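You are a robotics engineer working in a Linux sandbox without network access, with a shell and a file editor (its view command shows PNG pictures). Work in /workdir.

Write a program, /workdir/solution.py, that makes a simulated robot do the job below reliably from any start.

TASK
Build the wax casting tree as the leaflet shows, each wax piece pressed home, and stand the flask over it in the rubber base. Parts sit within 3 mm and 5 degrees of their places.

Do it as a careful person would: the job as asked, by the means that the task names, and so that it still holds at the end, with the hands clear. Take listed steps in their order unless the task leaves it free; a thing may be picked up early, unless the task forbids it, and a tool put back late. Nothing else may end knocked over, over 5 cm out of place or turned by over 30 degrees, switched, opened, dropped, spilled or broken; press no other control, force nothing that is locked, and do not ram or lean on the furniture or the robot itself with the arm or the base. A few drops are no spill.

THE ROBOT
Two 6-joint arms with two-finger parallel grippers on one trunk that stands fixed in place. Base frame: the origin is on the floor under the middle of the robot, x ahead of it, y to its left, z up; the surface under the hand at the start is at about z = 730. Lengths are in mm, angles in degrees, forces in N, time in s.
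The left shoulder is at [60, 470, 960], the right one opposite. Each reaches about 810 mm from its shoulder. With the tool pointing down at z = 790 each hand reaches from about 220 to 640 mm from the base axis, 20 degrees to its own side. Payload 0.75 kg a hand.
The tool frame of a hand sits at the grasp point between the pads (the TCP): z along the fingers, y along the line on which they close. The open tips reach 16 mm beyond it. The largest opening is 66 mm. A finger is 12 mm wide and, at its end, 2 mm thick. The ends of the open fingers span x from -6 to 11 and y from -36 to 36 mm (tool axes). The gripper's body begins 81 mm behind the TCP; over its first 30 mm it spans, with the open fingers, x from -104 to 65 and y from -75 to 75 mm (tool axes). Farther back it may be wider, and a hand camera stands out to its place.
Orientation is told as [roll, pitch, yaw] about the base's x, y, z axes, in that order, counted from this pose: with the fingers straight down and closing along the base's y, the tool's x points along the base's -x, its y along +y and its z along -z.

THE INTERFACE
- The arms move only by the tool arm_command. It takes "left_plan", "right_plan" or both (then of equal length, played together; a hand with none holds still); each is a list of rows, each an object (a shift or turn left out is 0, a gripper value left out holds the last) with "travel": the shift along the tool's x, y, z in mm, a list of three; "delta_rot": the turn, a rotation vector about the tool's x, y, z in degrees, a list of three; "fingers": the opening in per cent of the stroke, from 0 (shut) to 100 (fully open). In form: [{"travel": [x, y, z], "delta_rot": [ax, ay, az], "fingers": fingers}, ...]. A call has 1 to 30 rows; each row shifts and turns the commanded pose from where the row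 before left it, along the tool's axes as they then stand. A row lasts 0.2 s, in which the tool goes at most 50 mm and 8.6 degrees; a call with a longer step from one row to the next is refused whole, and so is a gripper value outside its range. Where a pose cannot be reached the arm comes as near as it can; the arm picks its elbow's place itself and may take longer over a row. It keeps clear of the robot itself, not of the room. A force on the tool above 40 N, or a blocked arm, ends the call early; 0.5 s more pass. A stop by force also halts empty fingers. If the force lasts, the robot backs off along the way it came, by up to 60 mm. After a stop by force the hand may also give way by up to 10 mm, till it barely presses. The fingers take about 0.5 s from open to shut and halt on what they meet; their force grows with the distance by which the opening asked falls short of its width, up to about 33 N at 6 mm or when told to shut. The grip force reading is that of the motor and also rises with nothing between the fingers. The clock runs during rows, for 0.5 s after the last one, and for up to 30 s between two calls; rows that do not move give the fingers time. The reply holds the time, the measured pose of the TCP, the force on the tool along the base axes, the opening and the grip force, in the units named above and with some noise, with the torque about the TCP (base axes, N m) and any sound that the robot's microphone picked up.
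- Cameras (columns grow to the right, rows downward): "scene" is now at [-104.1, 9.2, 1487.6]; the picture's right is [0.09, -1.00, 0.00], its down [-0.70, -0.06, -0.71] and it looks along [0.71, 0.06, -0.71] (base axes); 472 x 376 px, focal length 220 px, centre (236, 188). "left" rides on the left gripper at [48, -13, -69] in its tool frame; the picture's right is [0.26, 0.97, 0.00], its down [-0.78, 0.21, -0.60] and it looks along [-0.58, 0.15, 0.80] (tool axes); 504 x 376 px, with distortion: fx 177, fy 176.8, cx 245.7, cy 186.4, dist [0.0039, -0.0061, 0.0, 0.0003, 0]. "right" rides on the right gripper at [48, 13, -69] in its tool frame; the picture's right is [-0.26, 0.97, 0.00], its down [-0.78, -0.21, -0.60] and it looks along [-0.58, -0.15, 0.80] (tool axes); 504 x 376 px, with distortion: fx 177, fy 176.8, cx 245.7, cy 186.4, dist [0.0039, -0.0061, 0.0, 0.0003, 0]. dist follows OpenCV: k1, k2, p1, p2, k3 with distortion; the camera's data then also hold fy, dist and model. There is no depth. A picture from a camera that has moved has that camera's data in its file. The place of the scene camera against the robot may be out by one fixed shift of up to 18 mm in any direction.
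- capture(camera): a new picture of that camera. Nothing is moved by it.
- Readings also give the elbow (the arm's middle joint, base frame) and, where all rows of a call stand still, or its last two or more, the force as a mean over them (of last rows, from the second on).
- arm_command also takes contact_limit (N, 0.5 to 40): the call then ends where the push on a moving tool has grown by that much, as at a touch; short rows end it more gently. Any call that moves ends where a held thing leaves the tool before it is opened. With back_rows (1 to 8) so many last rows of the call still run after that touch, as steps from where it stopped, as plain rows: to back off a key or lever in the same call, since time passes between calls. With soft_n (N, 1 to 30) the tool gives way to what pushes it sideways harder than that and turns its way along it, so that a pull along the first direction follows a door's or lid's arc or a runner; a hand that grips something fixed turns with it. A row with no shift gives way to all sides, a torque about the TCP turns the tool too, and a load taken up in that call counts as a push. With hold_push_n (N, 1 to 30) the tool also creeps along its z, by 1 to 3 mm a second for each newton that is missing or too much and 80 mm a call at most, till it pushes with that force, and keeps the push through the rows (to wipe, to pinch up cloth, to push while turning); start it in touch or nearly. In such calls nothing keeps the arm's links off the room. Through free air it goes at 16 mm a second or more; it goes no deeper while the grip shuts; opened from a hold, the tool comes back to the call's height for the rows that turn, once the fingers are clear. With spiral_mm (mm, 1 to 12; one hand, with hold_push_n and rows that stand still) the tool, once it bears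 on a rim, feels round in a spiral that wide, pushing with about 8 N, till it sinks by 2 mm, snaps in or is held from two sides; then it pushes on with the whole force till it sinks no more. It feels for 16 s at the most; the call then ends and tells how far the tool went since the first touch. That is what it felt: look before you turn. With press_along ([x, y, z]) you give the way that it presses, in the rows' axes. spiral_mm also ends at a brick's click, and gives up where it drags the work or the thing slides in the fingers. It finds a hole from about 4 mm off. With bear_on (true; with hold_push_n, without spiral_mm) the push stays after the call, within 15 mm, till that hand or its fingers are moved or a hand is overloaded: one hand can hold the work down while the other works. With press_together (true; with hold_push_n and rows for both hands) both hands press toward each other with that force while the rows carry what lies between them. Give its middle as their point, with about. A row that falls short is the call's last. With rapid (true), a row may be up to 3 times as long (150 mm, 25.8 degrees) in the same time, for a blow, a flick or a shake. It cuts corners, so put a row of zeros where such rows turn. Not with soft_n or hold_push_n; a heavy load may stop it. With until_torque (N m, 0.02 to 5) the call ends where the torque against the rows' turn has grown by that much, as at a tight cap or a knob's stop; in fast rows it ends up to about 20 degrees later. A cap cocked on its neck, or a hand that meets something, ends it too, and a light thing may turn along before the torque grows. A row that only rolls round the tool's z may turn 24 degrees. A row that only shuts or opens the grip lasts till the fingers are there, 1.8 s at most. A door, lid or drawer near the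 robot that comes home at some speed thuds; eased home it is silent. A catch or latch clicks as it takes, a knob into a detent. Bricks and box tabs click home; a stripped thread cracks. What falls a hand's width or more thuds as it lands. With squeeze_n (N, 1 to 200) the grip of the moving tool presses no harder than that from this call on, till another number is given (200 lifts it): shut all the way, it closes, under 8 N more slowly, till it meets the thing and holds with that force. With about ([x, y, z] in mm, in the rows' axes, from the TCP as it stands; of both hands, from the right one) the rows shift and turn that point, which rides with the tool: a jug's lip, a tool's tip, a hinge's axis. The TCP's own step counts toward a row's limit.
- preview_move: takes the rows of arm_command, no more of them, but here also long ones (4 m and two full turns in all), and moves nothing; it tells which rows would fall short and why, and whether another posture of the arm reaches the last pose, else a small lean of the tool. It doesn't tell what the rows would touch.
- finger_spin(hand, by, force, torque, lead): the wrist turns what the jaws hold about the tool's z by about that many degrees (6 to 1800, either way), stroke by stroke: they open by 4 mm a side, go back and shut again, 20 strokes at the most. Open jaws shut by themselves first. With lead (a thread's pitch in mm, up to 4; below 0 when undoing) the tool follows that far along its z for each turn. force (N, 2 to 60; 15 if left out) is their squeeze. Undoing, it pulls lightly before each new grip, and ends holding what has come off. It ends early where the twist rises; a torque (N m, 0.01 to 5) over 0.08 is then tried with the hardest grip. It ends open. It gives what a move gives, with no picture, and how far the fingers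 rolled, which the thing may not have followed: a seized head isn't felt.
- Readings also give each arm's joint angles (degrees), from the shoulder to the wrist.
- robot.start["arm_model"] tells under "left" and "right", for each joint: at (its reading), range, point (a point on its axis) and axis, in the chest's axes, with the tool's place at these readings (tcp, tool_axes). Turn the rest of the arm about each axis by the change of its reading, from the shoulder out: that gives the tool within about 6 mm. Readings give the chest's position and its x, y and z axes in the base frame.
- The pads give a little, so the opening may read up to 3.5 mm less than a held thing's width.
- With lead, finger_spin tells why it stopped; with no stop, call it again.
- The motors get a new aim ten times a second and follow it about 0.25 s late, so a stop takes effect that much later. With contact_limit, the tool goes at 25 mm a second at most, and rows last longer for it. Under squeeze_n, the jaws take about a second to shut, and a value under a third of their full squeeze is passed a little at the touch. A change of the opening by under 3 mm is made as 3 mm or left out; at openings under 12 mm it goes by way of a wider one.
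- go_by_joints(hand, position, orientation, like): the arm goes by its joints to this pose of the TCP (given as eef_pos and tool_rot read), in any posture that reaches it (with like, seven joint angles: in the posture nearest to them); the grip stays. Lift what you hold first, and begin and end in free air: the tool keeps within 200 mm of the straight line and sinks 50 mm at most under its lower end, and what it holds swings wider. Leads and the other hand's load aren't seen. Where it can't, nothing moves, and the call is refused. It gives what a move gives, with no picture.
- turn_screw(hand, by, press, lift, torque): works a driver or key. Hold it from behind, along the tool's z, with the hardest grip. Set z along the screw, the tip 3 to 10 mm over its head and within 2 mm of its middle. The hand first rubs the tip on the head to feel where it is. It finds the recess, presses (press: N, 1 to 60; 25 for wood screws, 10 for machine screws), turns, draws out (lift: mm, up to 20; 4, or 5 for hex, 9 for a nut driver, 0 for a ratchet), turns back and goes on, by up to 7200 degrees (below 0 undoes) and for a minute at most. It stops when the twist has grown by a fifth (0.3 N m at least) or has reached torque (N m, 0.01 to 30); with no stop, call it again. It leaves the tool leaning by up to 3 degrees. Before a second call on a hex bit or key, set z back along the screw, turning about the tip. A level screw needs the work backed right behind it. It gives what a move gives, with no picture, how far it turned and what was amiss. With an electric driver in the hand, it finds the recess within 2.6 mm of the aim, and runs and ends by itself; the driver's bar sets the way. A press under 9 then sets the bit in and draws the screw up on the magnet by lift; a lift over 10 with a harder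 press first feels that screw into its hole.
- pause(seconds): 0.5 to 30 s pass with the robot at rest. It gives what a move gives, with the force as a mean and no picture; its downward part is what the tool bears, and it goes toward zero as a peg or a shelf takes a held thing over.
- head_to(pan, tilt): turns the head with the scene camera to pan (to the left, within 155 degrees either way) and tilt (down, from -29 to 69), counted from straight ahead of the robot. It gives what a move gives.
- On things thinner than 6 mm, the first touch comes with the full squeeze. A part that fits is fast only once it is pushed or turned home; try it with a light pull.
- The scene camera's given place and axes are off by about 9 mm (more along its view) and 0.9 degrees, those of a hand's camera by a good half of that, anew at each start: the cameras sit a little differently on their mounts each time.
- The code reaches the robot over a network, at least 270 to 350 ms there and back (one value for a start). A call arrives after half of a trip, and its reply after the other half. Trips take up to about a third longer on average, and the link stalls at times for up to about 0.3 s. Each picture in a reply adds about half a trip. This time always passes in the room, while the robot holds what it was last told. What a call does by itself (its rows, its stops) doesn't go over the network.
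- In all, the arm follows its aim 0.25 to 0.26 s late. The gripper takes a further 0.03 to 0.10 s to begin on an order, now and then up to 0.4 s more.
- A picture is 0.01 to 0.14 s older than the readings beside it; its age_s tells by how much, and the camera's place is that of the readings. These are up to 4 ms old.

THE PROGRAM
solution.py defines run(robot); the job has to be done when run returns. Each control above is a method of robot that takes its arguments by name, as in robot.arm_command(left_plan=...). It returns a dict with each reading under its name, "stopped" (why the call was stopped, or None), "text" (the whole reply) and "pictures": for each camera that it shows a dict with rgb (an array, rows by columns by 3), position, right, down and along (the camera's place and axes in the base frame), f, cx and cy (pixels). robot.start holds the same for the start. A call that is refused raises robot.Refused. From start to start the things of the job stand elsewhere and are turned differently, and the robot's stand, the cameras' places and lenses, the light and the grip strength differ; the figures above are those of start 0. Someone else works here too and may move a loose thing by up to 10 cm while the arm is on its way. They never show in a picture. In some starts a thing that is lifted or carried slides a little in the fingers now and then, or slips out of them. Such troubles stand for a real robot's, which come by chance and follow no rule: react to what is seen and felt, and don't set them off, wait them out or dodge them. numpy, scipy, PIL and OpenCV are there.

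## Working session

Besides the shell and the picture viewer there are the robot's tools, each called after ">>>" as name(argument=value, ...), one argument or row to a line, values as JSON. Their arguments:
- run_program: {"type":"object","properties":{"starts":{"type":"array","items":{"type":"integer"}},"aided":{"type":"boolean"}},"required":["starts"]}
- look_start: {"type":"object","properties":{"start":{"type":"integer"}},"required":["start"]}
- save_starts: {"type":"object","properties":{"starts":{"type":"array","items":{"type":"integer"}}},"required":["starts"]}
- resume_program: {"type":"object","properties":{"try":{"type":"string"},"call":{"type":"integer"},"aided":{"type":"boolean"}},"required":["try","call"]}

Start 0 reads:
time_s: 0.0
left_eef_pos: [433.2, 390.6, 991.5]
left_tool_rot: [0.1, 0.7, 0.0]
left_force: [-0.9, -0.4, -0.9]
left_torque: [-0.01, -0.03, -0.03]
left_finger_gap: 65.9
left_grasp_force: 0.1
left_joint angles: [12.0, 6.0, 0.0, 95.8, 0.1, 79.0, 11.9]
left_elbow: [148.0, 450.9, 1252.1]
right_eef_pos: [289.3, -4.2, 950.7]
right_tool_rot: [-0.6, 0.3, 0.2]
right_force: [0.1, 0.3, -0.5]
right_torque: [0.01, 0.0, -0.03]
right_finger_gap: 65.9
right_grasp_force: 0.0
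right_joint angles: [63.8, 35.4, 0.0, 58.4, 0.1, 86.9, 63.5]
right_elbow: [158.0, -271.0, 1170.1]
chest position: [0.0, -0.0, 960.0]
chest axes: [[1.0, 0.0, 0.0], [0.0, 1.0, 0.0], [0.0, 0.0, 1.0]]
head pan, tilt: [5.1, 44.8]
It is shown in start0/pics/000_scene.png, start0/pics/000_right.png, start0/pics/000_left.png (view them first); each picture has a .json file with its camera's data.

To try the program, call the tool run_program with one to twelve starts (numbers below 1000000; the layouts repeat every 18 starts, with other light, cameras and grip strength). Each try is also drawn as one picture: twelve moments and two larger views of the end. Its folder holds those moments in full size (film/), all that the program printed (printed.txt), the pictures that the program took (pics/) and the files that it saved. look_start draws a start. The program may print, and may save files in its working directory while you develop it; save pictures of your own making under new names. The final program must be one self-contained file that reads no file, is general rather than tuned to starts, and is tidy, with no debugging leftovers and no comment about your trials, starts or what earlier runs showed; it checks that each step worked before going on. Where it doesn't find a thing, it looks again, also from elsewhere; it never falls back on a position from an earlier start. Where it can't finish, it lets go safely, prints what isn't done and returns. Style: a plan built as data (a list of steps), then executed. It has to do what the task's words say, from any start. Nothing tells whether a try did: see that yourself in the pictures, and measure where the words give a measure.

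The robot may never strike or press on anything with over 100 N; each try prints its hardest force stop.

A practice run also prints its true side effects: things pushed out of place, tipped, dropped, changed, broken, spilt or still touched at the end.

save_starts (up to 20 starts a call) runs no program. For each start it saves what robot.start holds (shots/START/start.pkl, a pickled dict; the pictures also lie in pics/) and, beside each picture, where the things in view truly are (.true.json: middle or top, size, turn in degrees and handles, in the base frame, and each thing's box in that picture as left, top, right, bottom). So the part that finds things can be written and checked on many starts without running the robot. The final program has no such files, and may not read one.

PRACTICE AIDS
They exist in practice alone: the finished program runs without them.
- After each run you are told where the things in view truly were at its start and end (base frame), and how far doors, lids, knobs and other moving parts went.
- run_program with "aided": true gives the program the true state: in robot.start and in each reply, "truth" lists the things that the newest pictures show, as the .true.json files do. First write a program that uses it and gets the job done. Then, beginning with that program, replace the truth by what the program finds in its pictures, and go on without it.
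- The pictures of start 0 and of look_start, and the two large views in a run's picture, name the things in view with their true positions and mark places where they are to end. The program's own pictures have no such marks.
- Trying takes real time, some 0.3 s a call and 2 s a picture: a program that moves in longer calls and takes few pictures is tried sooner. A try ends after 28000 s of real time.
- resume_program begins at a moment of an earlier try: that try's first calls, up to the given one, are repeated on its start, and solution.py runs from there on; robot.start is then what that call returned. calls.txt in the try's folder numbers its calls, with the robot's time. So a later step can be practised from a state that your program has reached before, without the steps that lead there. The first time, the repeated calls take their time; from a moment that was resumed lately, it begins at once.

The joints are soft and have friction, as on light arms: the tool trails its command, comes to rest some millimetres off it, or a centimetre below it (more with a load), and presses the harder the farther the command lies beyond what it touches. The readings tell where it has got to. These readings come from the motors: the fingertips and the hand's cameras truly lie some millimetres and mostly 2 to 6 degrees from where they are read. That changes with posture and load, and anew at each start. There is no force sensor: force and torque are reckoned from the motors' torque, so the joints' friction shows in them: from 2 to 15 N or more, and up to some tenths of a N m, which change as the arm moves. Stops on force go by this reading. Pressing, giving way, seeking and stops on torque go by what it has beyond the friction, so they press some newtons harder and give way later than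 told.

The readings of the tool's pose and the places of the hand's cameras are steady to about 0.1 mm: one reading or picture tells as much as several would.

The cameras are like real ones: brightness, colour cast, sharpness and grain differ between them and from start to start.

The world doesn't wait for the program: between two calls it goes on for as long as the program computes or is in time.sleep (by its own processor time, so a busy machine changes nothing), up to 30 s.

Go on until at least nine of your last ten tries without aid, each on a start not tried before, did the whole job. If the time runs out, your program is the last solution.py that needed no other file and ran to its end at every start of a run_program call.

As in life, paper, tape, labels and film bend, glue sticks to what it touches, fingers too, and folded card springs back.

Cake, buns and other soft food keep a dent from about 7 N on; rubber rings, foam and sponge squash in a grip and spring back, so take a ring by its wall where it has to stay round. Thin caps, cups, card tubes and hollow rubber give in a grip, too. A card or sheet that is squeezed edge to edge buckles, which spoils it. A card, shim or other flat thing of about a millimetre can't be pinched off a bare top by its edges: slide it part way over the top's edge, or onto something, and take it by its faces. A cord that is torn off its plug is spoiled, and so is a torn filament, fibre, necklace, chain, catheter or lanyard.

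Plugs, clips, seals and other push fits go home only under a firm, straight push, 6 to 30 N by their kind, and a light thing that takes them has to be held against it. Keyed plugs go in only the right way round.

```bash
cd /workdir; ls -laR . | head -50; cat start0/pics/*.json; nproc; free -g; python3 -c "import cv2, scipy, numpy; print(cv2.__version__, scipy.__version__, numpy.__version__)"
```

```text
.:
total 16
drwxr-xr-x  4 agent agent 4096 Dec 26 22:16 .
drwxr-xr-x 22 root  root  4096 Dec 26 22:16 ..
drwxr-xr-x  2 agent agent 4096 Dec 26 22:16 pics
drwxr-xr-x  3 agent agent 4096 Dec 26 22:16 start0

./pics:
total 8
drwxr-xr-x 2 agent agent 4096 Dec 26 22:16 .
drwxr-xr-x 4 agent agent 4096 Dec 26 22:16 ..

./start0:
total 12
drwxr-xr-x 3 agent agent 4096 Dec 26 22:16 .
drwxr-xr-x 4 agent agent 4096 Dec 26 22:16 ..
drwxr-xr-x 2 agent agent 4096 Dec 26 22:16 pics

./start0/pics:
total 856
drwxr-xr-x 2 agent agent   4096 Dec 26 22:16 .
drwxr-xr-x 3 agent agent   4096 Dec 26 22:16 ..
-rw-r--r-- 1 agent agent    269 Jan  1  1970 000_left.json
-rw-r--r-- 1 agent agent 305468 Jan  1  1970 000_left.png
-rw-r--r-- 1 agent agent    270 Jan  1  1970 000_right.json
-rw-r--r-- 1 agent agent 304659 Jan  1  1970 000_right.png
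-rw-r--r-- 1 agent agent    194 Jan  1  1970 000_scene.json
-rw-r--r-- 1 agent agent 238519 Jan  1  1970 000_scene.png
{"position": [386.6, 378.1, 1060.7], "right": [-0.257, 0.9664, 0.0024], "down": [0.7822, 0.2065, 0.5878], "along": [0.5675, 0.1528, -0.809], "f": 177.0, "cx": 245.7, "cy": 186.4, "fy": 176.8, "dist": [0.0039, -0.0061, 0.0, 0.0003, 0], "model": "radial", "age_s": 0.022}{"position": [241.5, 9.6, 1020.7], "right": [0.2522, 0.9676, -0.0131], "down": [0.7793, -0.195, 0.5955], "along": [0.5737, -0.1605, -0.8032], "f": 177.0, "cx": 245.7, "cy": 186.4, "fy": 176.8, "dist": [0.0039, -0.0061, 0.0, 0.0003, 0], "model": "radial", "age_s": 0.034}{"position": [-104.1, 9.2, 1487.6], "right": [0.0891, -0.996, 0.0], "down": [-0.7023, -0.0628, -0.7091], "along": [0.7063, 0.0632, -0.7051], "f": 219.5, "cx": 236.0, "cy": 188.0, "age_s": 0.047}2
               total        used        free      shared  buff/cache   available
Mem:               3           0           3           0           0           3
Swap:              0           0           0
4.12.0 1.16.1 2.3.5
```

View /workdir/start0/pics/000_scene.png

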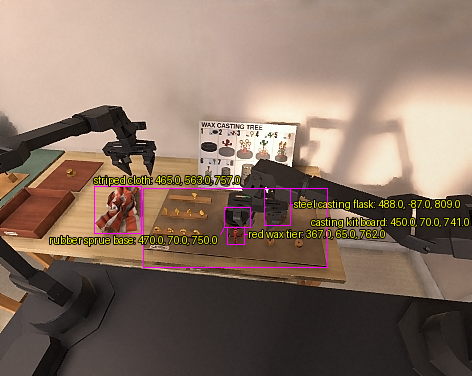

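View /workdir/start0/pics/000_right.png

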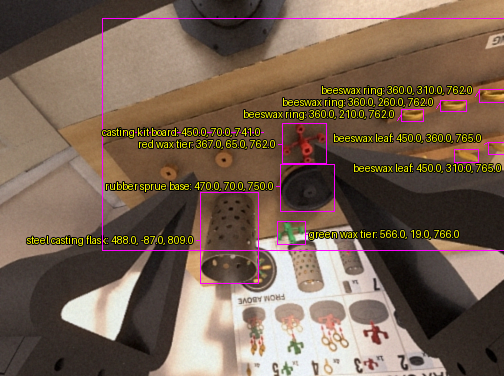

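View /workdir/start0/pics/000_left.png

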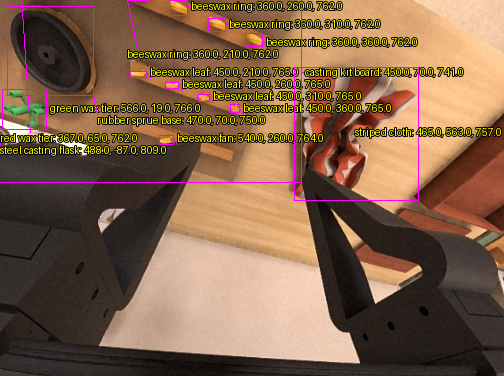

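>>> save_starts(
  starts=[0,1,2,3,4,5,6,7,8,9,10,11,12,13,14,15,16,17],
)

```text
shots/0: start.pkl, pics/000_scene.true.json, pics/000_right.true.json, pics/000_left.true.json
shots/1: start.pkl, pics/000_scene.true.json, pics/000_right.true.json, pics/000_left.true.json
shots/2: start.pkl, pics/000_scene.true.json, pics/000_right.true.json, pics/000_left.true.json
shots/3: start.pkl, pics/000_scene.true.json, pics/000_right.true.json, pics/000_left.true.json
shots/4: start.pkl, pics/000_scene.true.json, pics/000_right.true.json, pics/000_left.true.json
shots/5: start.pkl, pics/000_scene.true.json, pics/000_right.true.json, pics/000_left.true.json
shots/6: start.pkl, pics/000_scene.true.json, pics/000_right.true.json, pics/000_left.true.json
shots/7: start.pkl, pics/000_scene.true.json, pics/000_right.true.json, pics/000_left.true.json
shots/8: start.pkl, pics/000_scene.true.json, pics/000_right.true.json, pics/000_left.true.json
shots/9: start.pkl, pics/000_scene.true.json, pics/000_right.true.json, pics/000_left.true.json
shots/10: start.pkl, pics/000_scene.true.json, pics/000_right.true.json, pics/000_left.true.json
shots/11: start.pkl, pics/000_scene.true.json, pics/000_right.true.json, pics/000_left.true.json
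shots/12: start.pkl, pics/000_scene.true.json, pics/000_right.true.json, pics/000_left.true.json
shots/13: start.pkl, pics/000_scene.true.json, pics/000_right.true.json, pics/000_left.true.json
shots/14: start.pkl, pics/000_scene.true.json, pics/000_right.true.json, pics/000_left.true.json
shots/15: start.pkl, pics/000_scene.true.json, pics/000_right.true.json, pics/000_left.true.json
shots/16: start.pkl, pics/000_scene.true.json, pics/000_right.true.json, pics/000_left.true.json
shots/17: start.pkl, pics/000_scene.true.json, pics/000_right.true.json, pics/000_left.true.json
```

```bash
cd /workdir; ls shots/0 shots/0/pics; cat shots/0/pics/000_scene.true.json; echo; cat shots/0/pics/000_right.true.json; echo; cat shots/0/pics/000_left.true.json; python3 -c "
import pickle
s=pickle.load(open('shots/0/start.pkl','rb'))
for k,v in s.items():
    if k=='pictures':
        for c,p in v.items(): print(c,{a:(b if a!='rgb' else b.shape) for a,b in p.items()})
    else: print(k,':',v)
"
```

```text
shots/0:
pics
start.pkl

shots/0/pics:
000_left.json
000_left.png
000_left.true.json
000_right.json
000_right.png
000_right.true.json
000_scene.json
000_scene.png
000_scene.true.json
{"time_s": 0.0, "things": [{"name": "steel casting flask", "centre": [488.0, -87.0, 809.0], "size": [89.0, 89.0, 140.0], "yaw": 91.0, "tilt": 0, "foot_top_z": [739.0, 879.0], "box": [264, 188, 290, 225]}, {"name": "red wax tier", "centre": [367.0, 65.0, 762.0], "size": [64.0, 64.0, 46.0], "yaw": -173.0, "tilt": 0, "foot_top_z": [739.0, 784.0], "box": [227, 227, 244, 244]}, {"name": "green wax tier", "centre": [566.0, 19.0, 766.0], "size": [46.0, 46.0, 54.0], "yaw": 56.0, "tilt": 0, "foot_top_z": [739.0, 792.0]}, {"name": "beeswax ring", "centre": [360.0, 360.0, 762.0], "size": [22.0, 7.0, 36.0], "yaw":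 -90.0, "tilt": 0, "foot_top_z": [744.0, 780.0]}, {"name": "beeswax ring", "centre": [360.0, 310.0, 762.0], "size": [22.0, 7.0, 36.0], "yaw": -90.0, "tilt": 0, "foot_top_z": [744.0, 780.0]}, {"name": "beeswax ring", "centre": [360.0, 260.0, 762.0], "size": [22.0, 7.0, 36.0], "yaw": -90.0, "tilt": 0, "foot_top_z": [744.0, 780.0]}, {"name": "beeswax ring", "centre": [360.0, 210.0, 762.0], "size": [22.0, 7.0, 36.0], "yaw": -90.0, "tilt": 0, "foot_top_z": [744.0, 780.0]}, {"name": "beeswax leaf", "centre": [450.0, 360.0, 765.0], "size": [17.0, 7.0, 42.0], "yaw": -90.0, "tilt": 0, "foot_top_z": [744.0, 786.0]}, {"name": "beeswax leaf", "centre": [450.0, 310.0, 765.0], "size": [17.0, 7.0, 42.0], "yaw": -90.0, "tilt": 0, "foot_top_z": [744.0, 786.0]}, {"name": "beeswax leaf", "centre": [450.0, 260.0, 765.0], "size": [17.0, 7.0, 42.0], "yaw": -90.0, "tilt": 0, "foot_top_z": [744.0, 786.0]}, {"name": "beeswax leaf", "centre": [450.0, 210.0, 765.0], "size": [17.0, 7.0, 42.0], "yaw": -90.0, "tilt": 0, "foot_top_z": [744.0, 786.0]}, {"name": "beeswax fan", "centre": [540.0, 260.0, 764.0], "size": [22.0, 7.0, 40.0], "yaw": -90.0, "tilt": 0, "foot_top_z": [744.0, 784.0]}, {"name": "casting kit board", "centre": [450.0, 70.0, 741.0], "size": [660.0, 320.0, 23.0], "yaw": -90.0, "tilt": 0, "foot_top_z": [730.0, 753.0], "box": [143, 188, 327, 267]}, {"name": "rubber sprue base", "centre": [470.0, 70.0, 750.0], "size": [104.0, 104.0, 22.0], "yaw": -90.0, "tilt": 0, "foot_top_z": [739.0, 761.0], "box": [224, 207, 250, 227]}, {"name": "striped cloth", "centre": [465.0, 563.0, 757.0], "corners": [[529.0, 641.0, 736.0], [338.0, 582.0, 742.0], [375.0, 445.0, 730.0], [596.0, 554.0, 739.0]], "top_z": 797.0, "own_corners": [[564.0, 611.0, 748.0], [596.0, 566.0, 744.0], [375.0, 445.0, 730.0], [369.0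, 614.0, 730.0]], "lies_open": 0.29, "box": [94, 186, 141, 233]}]}
{"time_s": 0.0, "things": [{"name": "steel casting flask", "centre": [488.0, -87.0, 809.0], "size": [89.0, 89.0, 140.0], "yaw": 91.0, "tilt": 0, "foot_top_z": [739.0, 879.0], "box": [200, 192, 258, 283]}, {"name": "red wax tier", "centre": [367.0, 65.0, 762.0], "size": [64.0, 64.0, 46.0], "yaw": -173.0, "tilt": 0, "foot_top_z": [739.0, 784.0], "box": [282, 123, 326, 163]}, {"name": "green wax tier", "centre": [566.0, 19.0, 766.0], "size": [46.0, 46.0, 54.0], "yaw": 56.0, "tilt": 0, "foot_top_z": [739.0, 792.0], "box": [277, 221, 305, 244]}, {"name": "beeswax ring", "centre": [360.0, 360.0, 762.0], "size": [22.0, 7.0, 36.0], "yaw": -90.0, "tilt": 0, "foot_top_z": [744.0, 780.0]}, {"name": "beeswax ring", "centre": [360.0, 310.0, 762.0], "size": [22.0, 7.0, 36.0], "yaw": -90.0, "tilt": 0, "foot_top_z": [744.0, 780.0], "box": [479, 89, 508, 102]}, {"name": "beeswax ring", "centre": [360.0, 260.0, 762.0], "size": [22.0, 7.0, 36.0], "yaw": -90.0, "tilt": 0, "foot_top_z": [744.0, 780.0], "box": [440, 100, 466, 111]}, {"name": "beeswax ring", "centre": [360.0, 210.0, 762.0], "size": [22.0, 7.0, 36.0], "yaw": -90.0, "tilt": 0, "foot_top_z": [744.0, 780.0], "box": [401, 109, 423, 121]}, {"name": "beeswax leaf", "centre": [450.0, 360.0, 765.0], "size": [17.0, 7.0, 42.0], "yaw": -90.0, "tilt": 0, "foot_top_z": [744.0, 786.0], "box": [488, 142, 515, 154]}, {"name": "beeswax leaf", "centre": [450.0, 310.0, 765.0], "size": [17.0, 7.0, 42.0], "yaw": -90.0, "tilt": 0, "foot_top_z": [744.0, 786.0], "box": [454, 149, 478, 162]}, {"name": "beeswax leaf", "centre": [450.0, 260.0, 765.0], "size": [17.0, 7.0, 42.0], "yaw": -90.0, "tilt": 0, "foot_top_z": [744.0, 786.0]}, {"name": "beeswax leaf", "centre": [450.0, 210.0, 765.0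], "size": [17.0, 7.0, 42.0], "yaw": -90.0, "tilt": 0, "foot_top_z": [744.0, 786.0]}, {"name": "beeswax fan", "centre": [540.0, 260.0, 764.0], "size": [22.0, 7.0, 40.0], "yaw": -90.0, "tilt": 0, "foot_top_z": [744.0, 784.0]}, {"name": "casting kit board", "centre": [450.0, 70.0, 741.0], "size": [660.0, 320.0, 23.0], "yaw": -90.0, "tilt": 0, "foot_top_z": [730.0, 753.0], "box": [102, 18, 519, 250]}, {"name": "rubber sprue base", "centre": [470.0, 70.0, 750.0], "size": [104.0, 104.0, 22.0], "yaw": -90.0, "tilt": 0, "foot_top_z": [739.0, 761.0], "box": [280, 164, 334, 211]}, {"name": "striped cloth", "centre": [465.0, 563.0, 757.0], "corners": [[529.0, 641.0, 736.0], [338.0, 582.0, 742.0], [375.0, 445.0, 730.0], [596.0, 554.0, 739.0]], "top_z": 797.0, "own_corners": [[564.0, 611.0, 748.0], [596.0, 566.0, 744.0], [375.0, 445.0, 730.0], [369.0, 614.0, 730.0]], "lies_open": 0.29}]}
{"time_s": 0.0, "things": [{"name": "steel casting flask", "centre": [488.0, -87.0, 809.0], "size": [89.0, 89.0, 140.0], "yaw": 91.0, "tilt": 0, "foot_top_z": [739.0, 879.0], "box": [-23, 25, -4, 69]}, {"name": "red wax tier", "centre": [367.0, 65.0, 762.0], "size": [64.0, 64.0, 46.0], "yaw": -173.0, "tilt": 0, "foot_top_z": [739.0, 784.0], "box": [21, -15, 40, -4]}, {"name": "green wax tier", "centre": [566.0, 19.0, 766.0], "size": [46.0, 46.0, 54.0], "yaw": 56.0, "tilt": 0, "foot_top_z": [739.0, 792.0], "box": [2, 89, 46, 129]}, {"name": "beeswax ring", "centre": [360.0, 360.0, 762.0], "size": [22.0, 7.0, 36.0], "yaw": -90.0, "tilt": 0, "foot_top_z": [744.0, 780.0], "box": [245, 33, 262, 46]}, {"name": "beeswax ring", "centre": [360.0, 310.0, 762.0], "size": [22.0, 7.0, 36.0], "yaw": -90.0, "tilt": 0, "foot_top_z": [744.0, 780.0], "box": [208, 18, 225, 31]}, {"name": "beeswax ring", "centre": [360.0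, 260.0, 762.0], "size": [22.0, 7.0, 36.0], "yaw": -90.0, "tilt": 0, "foot_top_z": [744.0, 780.0], "box": [169, 0, 187, 15]}, {"name": "beeswax ring", "centre": [360.0, 210.0, 762.0], "size": [22.0, 7.0, 36.0], "yaw": -90.0, "tilt": 0, "foot_top_z": [744.0, 780.0], "box": [127, -17, 148, 0]}, {"name": "beeswax leaf", "centre": [450.0, 360.0, 765.0], "size": [17.0, 7.0, 42.0], "yaw": -90.0, "tilt": 0, "foot_top_z": [744.0, 786.0], "box": [230, 104, 239, 112]}, {"name": "beeswax leaf", "centre": [450.0, 310.0, 765.0], "size": [17.0, 7.0, 42.0], "yaw": -90.0, "tilt": 0, "foot_top_z": [744.0, 786.0], "box": [198, 94, 209, 101]}, {"name": "beeswax leaf", "centre": [450.0, 260.0, 765.0], "size": [17.0, 7.0, 42.0], "yaw": -90.0, "tilt": 0, "foot_top_z": [744.0, 786.0], "box": [165, 82, 178, 88]}, {"name": "beeswax leaf", "centre": [450.0, 210.0, 765.0], "size": [17.0, 7.0, 42.0], "yaw": -90.0, "tilt": 0, "foot_top_z": [744.0, 786.0], "box": [130, 71, 146, 77]}, {"name": "beeswax fan", "centre": [540.0, 260.0, 764.0], "size": [22.0, 7.0, 40.0], "yaw": -90.0, "tilt": 0, "foot_top_z": [744.0, 784.0], "box": [159, 135, 173, 144]}, {"name": "casting kit board", "centre": [450.0, 70.0, 741.0], "size": [660.0, 320.0, 23.0], "yaw": -90.0, "tilt": 0, "foot_top_z": [730.0, 753.0], "box": [-27, -22, 301, 182]}, {"name": "rubber sprue base", "centre": [470.0, 70.0, 750.0], "size": [104.0, 104.0, 22.0], "yaw": -90.0, "tilt": 0, "foot_top_z": [739.0, 761.0], "box": [7, 6, 93, 95]}, {"name": "striped cloth", "centre": [465.0, 563.0, 757.0], "corners": [[529.0, 641.0, 736.0], [338.0, 582.0, 742.0], [375.0, 445.0, 730.0], [596.0, 554.0, 739.0]], "top_z": 797.0, "own_corners": [[564.0, 611.0, 748.0], [596.0, 566.0, 744.0], [375.0, 445.0, 730.0], [369.0, 614.0, 730.0]], "lies_open": 0.29, "box":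 [294, 67, 418, 200]}]}stopped : None
text : time_s: 0.0
left_eef_pos: [433.2, 390.6, 991.5]
left_tool_rot: [0.1, 0.7, 0.0]
left_force: [-0.9, -0.4, -0.9]
left_torque: [-0.01, -0.03, -0.03]
left_finger_gap: 65.9
left_grasp_force: 0.1
left_joint angles: [12.0, 6.0, 0.0, 95.8, 0.1, 79.0, 11.9]
left_elbow: [148.0, 450.9, 1252.1]
right_eef_pos: [289.3, -4.2, 950.7]
right_tool_rot: [-0.6, 0.3, 0.2]
right_force: [0.1, 0.3, -0.5]
right_torque: [0.01, 0.0, -0.03]
right_finger_gap: 65.9
right_grasp_force: 0.0
right_joint angles: [63.8, 35.4, 0.0, 58.4, 0.1, 86.9, 63.5]
right_elbow: [158.0, -271.0, 1170.1]
chest position: [0.0, -0.0, 960.0]
chest axes: [[1.0, 0.0, 0.0], [0.0, 1.0, 0.0], [0.0, 0.0, 1.0]]
head pan, tilt: [5.1, 44.8]
time_s : 0.0
left_eef_pos : [433.2, 390.6, 991.5]
left_tool_rot : [0.1, 0.7, 0.0]
left_force : [-0.9, -0.4, -0.9]
left_torque : [-0.01, -0.03, -0.03]
left_finger_gap : 65.9
left_grasp_force : 0.1
left_joint angles : [12.0, 6.0, 0.0, 95.8, 0.1, 79.0, 11.9]
left_elbow : [148.0, 450.9, 1252.1]
right_eef_pos : [289.3, -4.2, 950.7]
right_tool_rot : [-0.6, 0.3, 0.2]
right_force : [0.1, 0.3, -0.5]
right_torque : [0.01, 0.0, -0.03]
right_finger_gap : 65.9
right_grasp_force : 0.0
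right_joint angles : [63.8, 35.4, 0.0, 58.4, 0.1, 86.9, 63.5]
right_elbow : [158.0, -271.0, 1170.1]
chest position : [0.0, -0.0, 960.0]
chest axes : [[1.0, 0.0, 0.0], [0.0, 1.0, 0.0], [0.0, 0.0, 1.0]]
head pan, tilt : [5.1, 44.8]
scene {'position': array([-104.1,    9.2, 1487.6]), 'right': array([ 0.0891, -0.996 ,  0.    ]), 'down': array([-0.7023, -0.0628, -0.7091]), 'along': array([ 0.7063,  0.0632, -0.7051]), 'f': 219.5, 'cx': 236.0, 'cy': 188.0, 'age_s': 0.047, 'rgb': (376, 472, 3)}
right {'position': array([ 241.5,    9.6, 1020.7]), 'right': array([ 0.2522,  0.9676, -0.0131]), 'down': array([ 0.7793, -0.195 ,  0.5955]), 'along': array([ 0.5737, -0.1605, -0.8032]), 'f': 177.0, 'cx': 245.7, 'cy': 186.4, 'fy': 176.8, 'dist': array([ 0.0039, -0.0061,  0.    ,  0.0003,  0.    ]), 'model': 'radial', 'age_s': 0.034, 'rgb': (376, 504, 3)}
left {'position': array([ 386.6,  378.1, 1060.7]), 'right': array([-0.257 ,  0.9664,  0.0024]), 'down': array([0.7822, 0.2065, 0.5878]), 'along': array([ 0.5675,  0.1528, -0.809 ]), 'f': 177.0, 'cx': 245.7, 'cy': 186.4, 'fy': 176.8, 'dist': array([ 0.0039, -0.0061,  0.    ,  0.0003,  0.    ]), 'model': 'radial', 'age_s': 0.022, 'rgb': (376, 504, 3)}
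arm_model : {'left': {'at': [11.96, 5.97, 0.0, 95.77, 0.08, 79.01, 11.91], 'range': [[-175.0, 175.0], [-104.0, 70.0], [0.0, 0.0], [2.0, 178.0], [-175.0, 175.0], [-105.0, 126.0], [-175.0, 175.0]], 'point': [[60.0, 470.0, -48.1], [60.0, 470.0, 0.0], [60.0, 470.0, 0.0], [148.5, 451.3, 292.2], [340.0, 410.7, 251.5], [435.8, 390.4, 231.1], [434.4, 390.6, 126.4]], 'axis': [[0.0, 0.0, -1.0], [0.2072, 0.9783, 0.0], [0.0, 0.0, 0.0], [0.2072, 0.9783, 0.0], [-0.9578, 0.2028, 0.2035], [0.2069, 0.9784, -0.0014], [0.013, -0.0013, 0.9999]], 'slides': [False, False, False, False, False, False, False], 'tcp': [433.3, 390.7, 31.4], 'tool_axes': [[-0.9999, -0.0002, 0.0122], [-0.0002, 1.0, 0.0013], [-0.0122, 0.0013, -0.9999]]}, 'right': {'at': [63.77, 35.38, 0.0, 58.36, 0.06, 86.94, 63.54], 'range': [[-175.0, 175.0], [-104.0, 70.0], [0.0, 0.0], [2.0, 178.0], [-175.0, 175.0], [-105.0, 126.0], [-175.0, 175.0]], 'point': [[60.0, -470.0, -48.0], [60.0, -470.0, 0.0], [60.0, -470.0, 0.0], [158.2, -270.6, 210.1], [246.4, -91.6, 197.1], [290.6, -2.1, 190.5], [289.9, -3.2, 85.8]], 'axis': [[0.0, 0.0, 1.0], [-0.897, 0.442, 0.0], [0.0, 0.0, 0.0], [-0.897, 0.442, 0.0], [0.4411, 0.8951, -0.0653], [-0.897, 0.4421, 0.001], [-0.0062, -0.0103, -0.9999]], 'slides': [False, False, False, False, False, False, False], 'tcp': [289.4, -4.2, -9.2], 'tool_axes': [[-1.0, -0.003, 0.0055], [-0.0031, 0.9999, -0.0103], [-0.0054, -0.0103, -0.9999]]}}
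```

```bash
cd /workdir; mkdir -p v; cat > tools.py <<'EOF'
import pickle, json, numpy as np, cv2
from PIL import Image
def load(s): return pickle.load(open(f'/workdir/shots/{s}/start.pkl','rb'))
def truth(s):
    return json.load(open(f'/workdir/shots/{s}/pics/000_scene.true.json'))['things']
def up(im,k,box=None):
    if box: im=im[box[1]:box[3],box[0]:box[2]]
    return cv2.resize(im,None,fx=k,fy=k,interpolation=cv2.INTER_CUBIC)
def save(name,im): Image.fromarray(im).save('/workdir/v/'+name+'.png')
EOF
python3 -c "
from tools import *
s=load(0)
save('a',up(s['pictures']['scene']['rgb'],5,(120,100,350,290)))
save('b',up(np.ascontiguousarray(s['pictures']['right']['rgb'][::-1,::-1]),3))
ims=[load(i)['pictures']['scene']['rgb'] for i in range(18)]
save('m1',np.vstack([np.hstack(ims[i*3:i*3+3]) for i in range(3)]))
save('m2',np.vstack([np.hstack(ims[9+i*3:9+i*3+3]) for i in range(3)]))
for i in range(18):
    print(i,[(t['name'][-10:],t['centre'],t.get('yaw')) for t in truth(i) if 'beeswax' not in t['name'] or 'fan' in t['name']])
"
```

```text
0 [('ting flask', [488.0, -87.0, 809.0], 91.0), ('d wax tier', [367.0, 65.0, 762.0], -173.0), ('n wax tier', [566.0, 19.0, 766.0], 56.0), ('eeswax fan', [540.0, 260.0, 764.0], -90.0), (' kit board', [450.0, 70.0, 741.0], -90.0), ('sprue base', [470.0, 70.0, 750.0], -90.0), ('iped cloth', [465.0, 563.0, 757.0], None)]
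1 [('ting flask', [462.0, -238.0, 809.0], 41.0), ('d wax tier', [290.0, -183.0, 760.0], 120.0), ('n wax tier', [369.0, -350.0, 766.0], 89.0), ('eeswax fan', [490.0, 110.0, 764.0], -90.0), ('sprue base', [420.0, -80.0, 750.0], -90.0), (' kit board', [400.0, -80.0, 741.0], -90.0), ('iped cloth', [415.0, 413.0, 757.0], None), ('ee leaflet', [681.0, -134.0, 863.0], -90.0)]
2 [('ting flask', [416.0, -229.0, 809.0], 153.0), ('d wax tier', [309.0, -81.0, 762.0], 108.0), ('eeswax fan', [490.0, 160.0, 764.0], -90.0), ('iped cloth', [415.0, 463.0, 757.0], None), ('sprue base', [420.0, -30.0, 750.0], -90.0), (' kit board', [400.0, -30.0, 741.0], -90.0)]
3 [('ting flask', [494.0, -247.0, 809.0], -80.0), ('d wax tier', [350.0, -194.0, 762.0], -6.0), ('n wax tier', [340.0, -436.0, 748.0], 102.0), ('eeswax fan', [490.0, 110.0, 764.0], -90.0), ('sprue base', [420.0, -80.0, 750.0], -90.0), (' kit board', [400.0, -80.0, 741.0], -90.0), ('iped cloth', [415.0, 413.0, 757.0], None), ('ee leaflet', [674.0, 12.0, 863.0], -91.0)]
4 [('ting flask', [346.0, -171.0, 809.0], 38.0), ('d wax tier', [566.0, -475.0, 762.0], 86.0), ('n wax tier', [570.0, -324.0, 766.0], 179.0), ('eeswax fan', [590.0, 10.0, 764.0], -90.0), ('sprue base', [520.0, -180.0, 750.0], -90.0), (' kit board', [500.0, -180.0, 741.0], -90.0), ('ee leaflet', [776.0, -190.0, 863.0], -90.0), ('iped cloth', [515.0, 313.0, 757.0], None)]
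5 [('ting flask', [481.0, -229.0, 809.0], 105.0), ('d wax tier', [390.0, -190.0, 759.0], 90.0), ('n wax tier', [298.0, 14.0, 766.0], 86.0), ('eeswax fan', [540.0, 260.0, 764.0], -90.0), ('sprue base', [470.0, 70.0, 750.0], -90.0), (' kit board', [450.0, 70.0, 741.0], -90.0), ('iped cloth', [465.0, 563.0, 757.0], None)]
6 [('ting flask', [609.0, -260.0, 809.0], -171.0), ('d wax tier', [601.0, -111.0, 762.0], 17.0), ('n wax tier', [442.0, 68.0, 766.0], 78.0), ('eeswax fan', [640.0, 210.0, 764.0], -90.0), ('iped cloth', [565.0, 513.0, 757.0], None), (' kit board', [550.0, 20.0, 741.0], -90.0), ('sprue base', [570.0, 20.0, 750.0], -90.0)]
7 [('ting flask', [567.0, -290.0, 809.0], -180.0), ('d wax tier', [396.0, -246.0, 762.0], -170.0), ('n wax tier', [408.0, -15.0, 766.0], -52.0), ('eeswax fan', [640.0, 160.0, 764.0], -90.0), ('sprue base', [570.0, -30.0, 750.0], -90.0), (' kit board', [550.0, -30.0, 741.0], -90.0)]
8 [('ting flask', [479.0, -251.0, 809.0], -164.0), ('d wax tier', [314.0, -204.0, 762.0], -125.0), ('n wax tier', [297.0, -40.0, 766.0], 145.0), ('eeswax fan', [540.0, 160.0, 764.0], -90.0), ('sprue base', [470.0, -30.0, 750.0], -90.0), (' kit board', [450.0, -30.0, 741.0], -90.0), ('iped cloth', [465.0, 463.0, 757.0], None), ('ee leaflet', [728.0, 11.0, 863.0], -89.0)]
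9 [('ting flask', [465.0, -319.0, 809.0], 60.0), ('d wax tier', [309.0, -353.0, 762.0], -53.0), ('n wax tier', [314.0, -108.0, 766.0], 178.0), ('eeswax fan', [540.0, 110.0, 764.0], -90.0), ('sprue base', [470.0, -80.0, 750.0], -90.0), (' kit board', [450.0, -80.0, 741.0], -90.0), ('iped cloth', [465.0, 413.0, 757.0], None), ('ee leaflet', [722.0, -88.0, 863.0], -90.0)]
10 [('ting flask', [500.0, -265.0, 809.0], 118.0), ('d wax tier', [268.0, -130.0, 750.0], 38.0), ('n wax tier', [361.0, 34.0, 766.0], 130.0), ('eeswax fan', [540.0, 210.0, 764.0], -90.0), ('sprue base', [470.0, 20.0, 750.0], -90.0), (' kit board', [450.0, 20.0, 741.0], -90.0), ('iped cloth', [465.0, 513.0, 757.0], None), ('ee leaflet', [728.0, 109.0, 863.0], -90.0)]
11 [('ting flask', [362.0, -111.0, 809.0], 10.0), ('d wax tier', [474.0, -420.0, 762.0], 52.0), ('n wax tier', [581.0, -365.0, 766.0], -1.0), ('eeswax fan', [590.0, 60.0, 764.0], -90.0), ('sprue base', [520.0, -130.0, 750.0], -90.0), (' kit board', [500.0, -130.0, 741.0], -90.0), ('iped cloth', [515.0, 363.0, 757.0], None)]
12 [('ting flask', [464.0, -207.0, 809.0], 14.0), ('d wax tier', [333.0, -1.0, 762.0], -168.0), ('n wax tier', [451.0, -351.0, 766.0], -56.0), ('sprue base', [470.0, -30.0, 750.0], -90.0), (' kit board', [450.0, -30.0, 741.0], -90.0), ('iped cloth', [465.0, 463.0, 757.0], None)]
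13 [('ting flask', [451.0, -113.0, 809.0], 161.0), ('d wax tier', [300.0, -257.0, 760.0], 146.0), ('n wax tier', [460.0, -288.0, 766.0], 161.0), ('eeswax fan', [490.0, 210.0, 764.0], -90.0), ('sprue base', [420.0, 20.0, 750.0], -90.0), (' kit board', [400.0, 20.0, 741.0], -90.0), ('iped cloth', [415.0, 513.0, 757.0], None), ('ee leaflet', [677.0, 16.0, 863.0], -89.0)]
14 [('ting flask', [489.0, -310.0, 809.0], 134.0), ('d wax tier', [299.0, -233.0, 762.0], -68.0), ('n wax tier', [304.0, -41.0, 766.0], 33.0), ('eeswax fan', [490.0, 160.0, 764.0], -90.0), ('sprue base', [420.0, -30.0, 750.0], -90.0), (' kit board', [400.0, -30.0, 741.0], -90.0), ('ee leaflet', [675.0, -45.0, 863.0], -90.0), ('iped cloth', [415.0, 463.0, 757.0], None)]
15 [('ting flask', [337.0, -150.0, 809.0], -25.0), ('d wax tier', [441.0, -370.0, 762.0], 153.0), ('n wax tier', [577.0, -210.0, 766.0], 137.0), ('eeswax fan', [540.0, 60.0, 764.0], -90.0), ('sprue base', [470.0, -130.0, 750.0], -90.0), (' kit board', [450.0, -130.0, 741.0], -90.0), ('iped cloth', [465.0, 363.0, 757.0], None), ('ee leaflet', [728.0, -130.0, 863.0], -90.0)]
16 [('ting flask', [459.0, -365.0, 809.0], 127.0), ('d wax tier', [572.0, -43.0, 762.0], -169.0), ('n wax tier', [334.0, -364.0, 766.0], -116.0), ('eeswax fan', [540.0, 110.0, 764.0], -90.0), ('sprue base', [470.0, -80.0, 750.0], -90.0), (' kit board', [450.0, -80.0, 741.0], -90.0), ('ee leaflet', [732.0, -94.0, 863.0], -91.0), ('iped cloth', [465.0, 413.0, 757.0], None)]
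17 [('ting flask', [483.0, -283.0, 809.0], 135.0), ('d wax tier', [343.0, -331.0, 750.0], -129.0), ('n wax tier', [385.0, -179.0, 766.0], -81.0), ('eeswax fan', [540.0, 210.0, 764.0], -90.0), ('sprue base', [470.0, 20.0, 750.0], -90.0), (' kit board', [450.0, 20.0, 741.0], -90.0), ('iped cloth', [465.0, 513.0, 757.0], None)]
```

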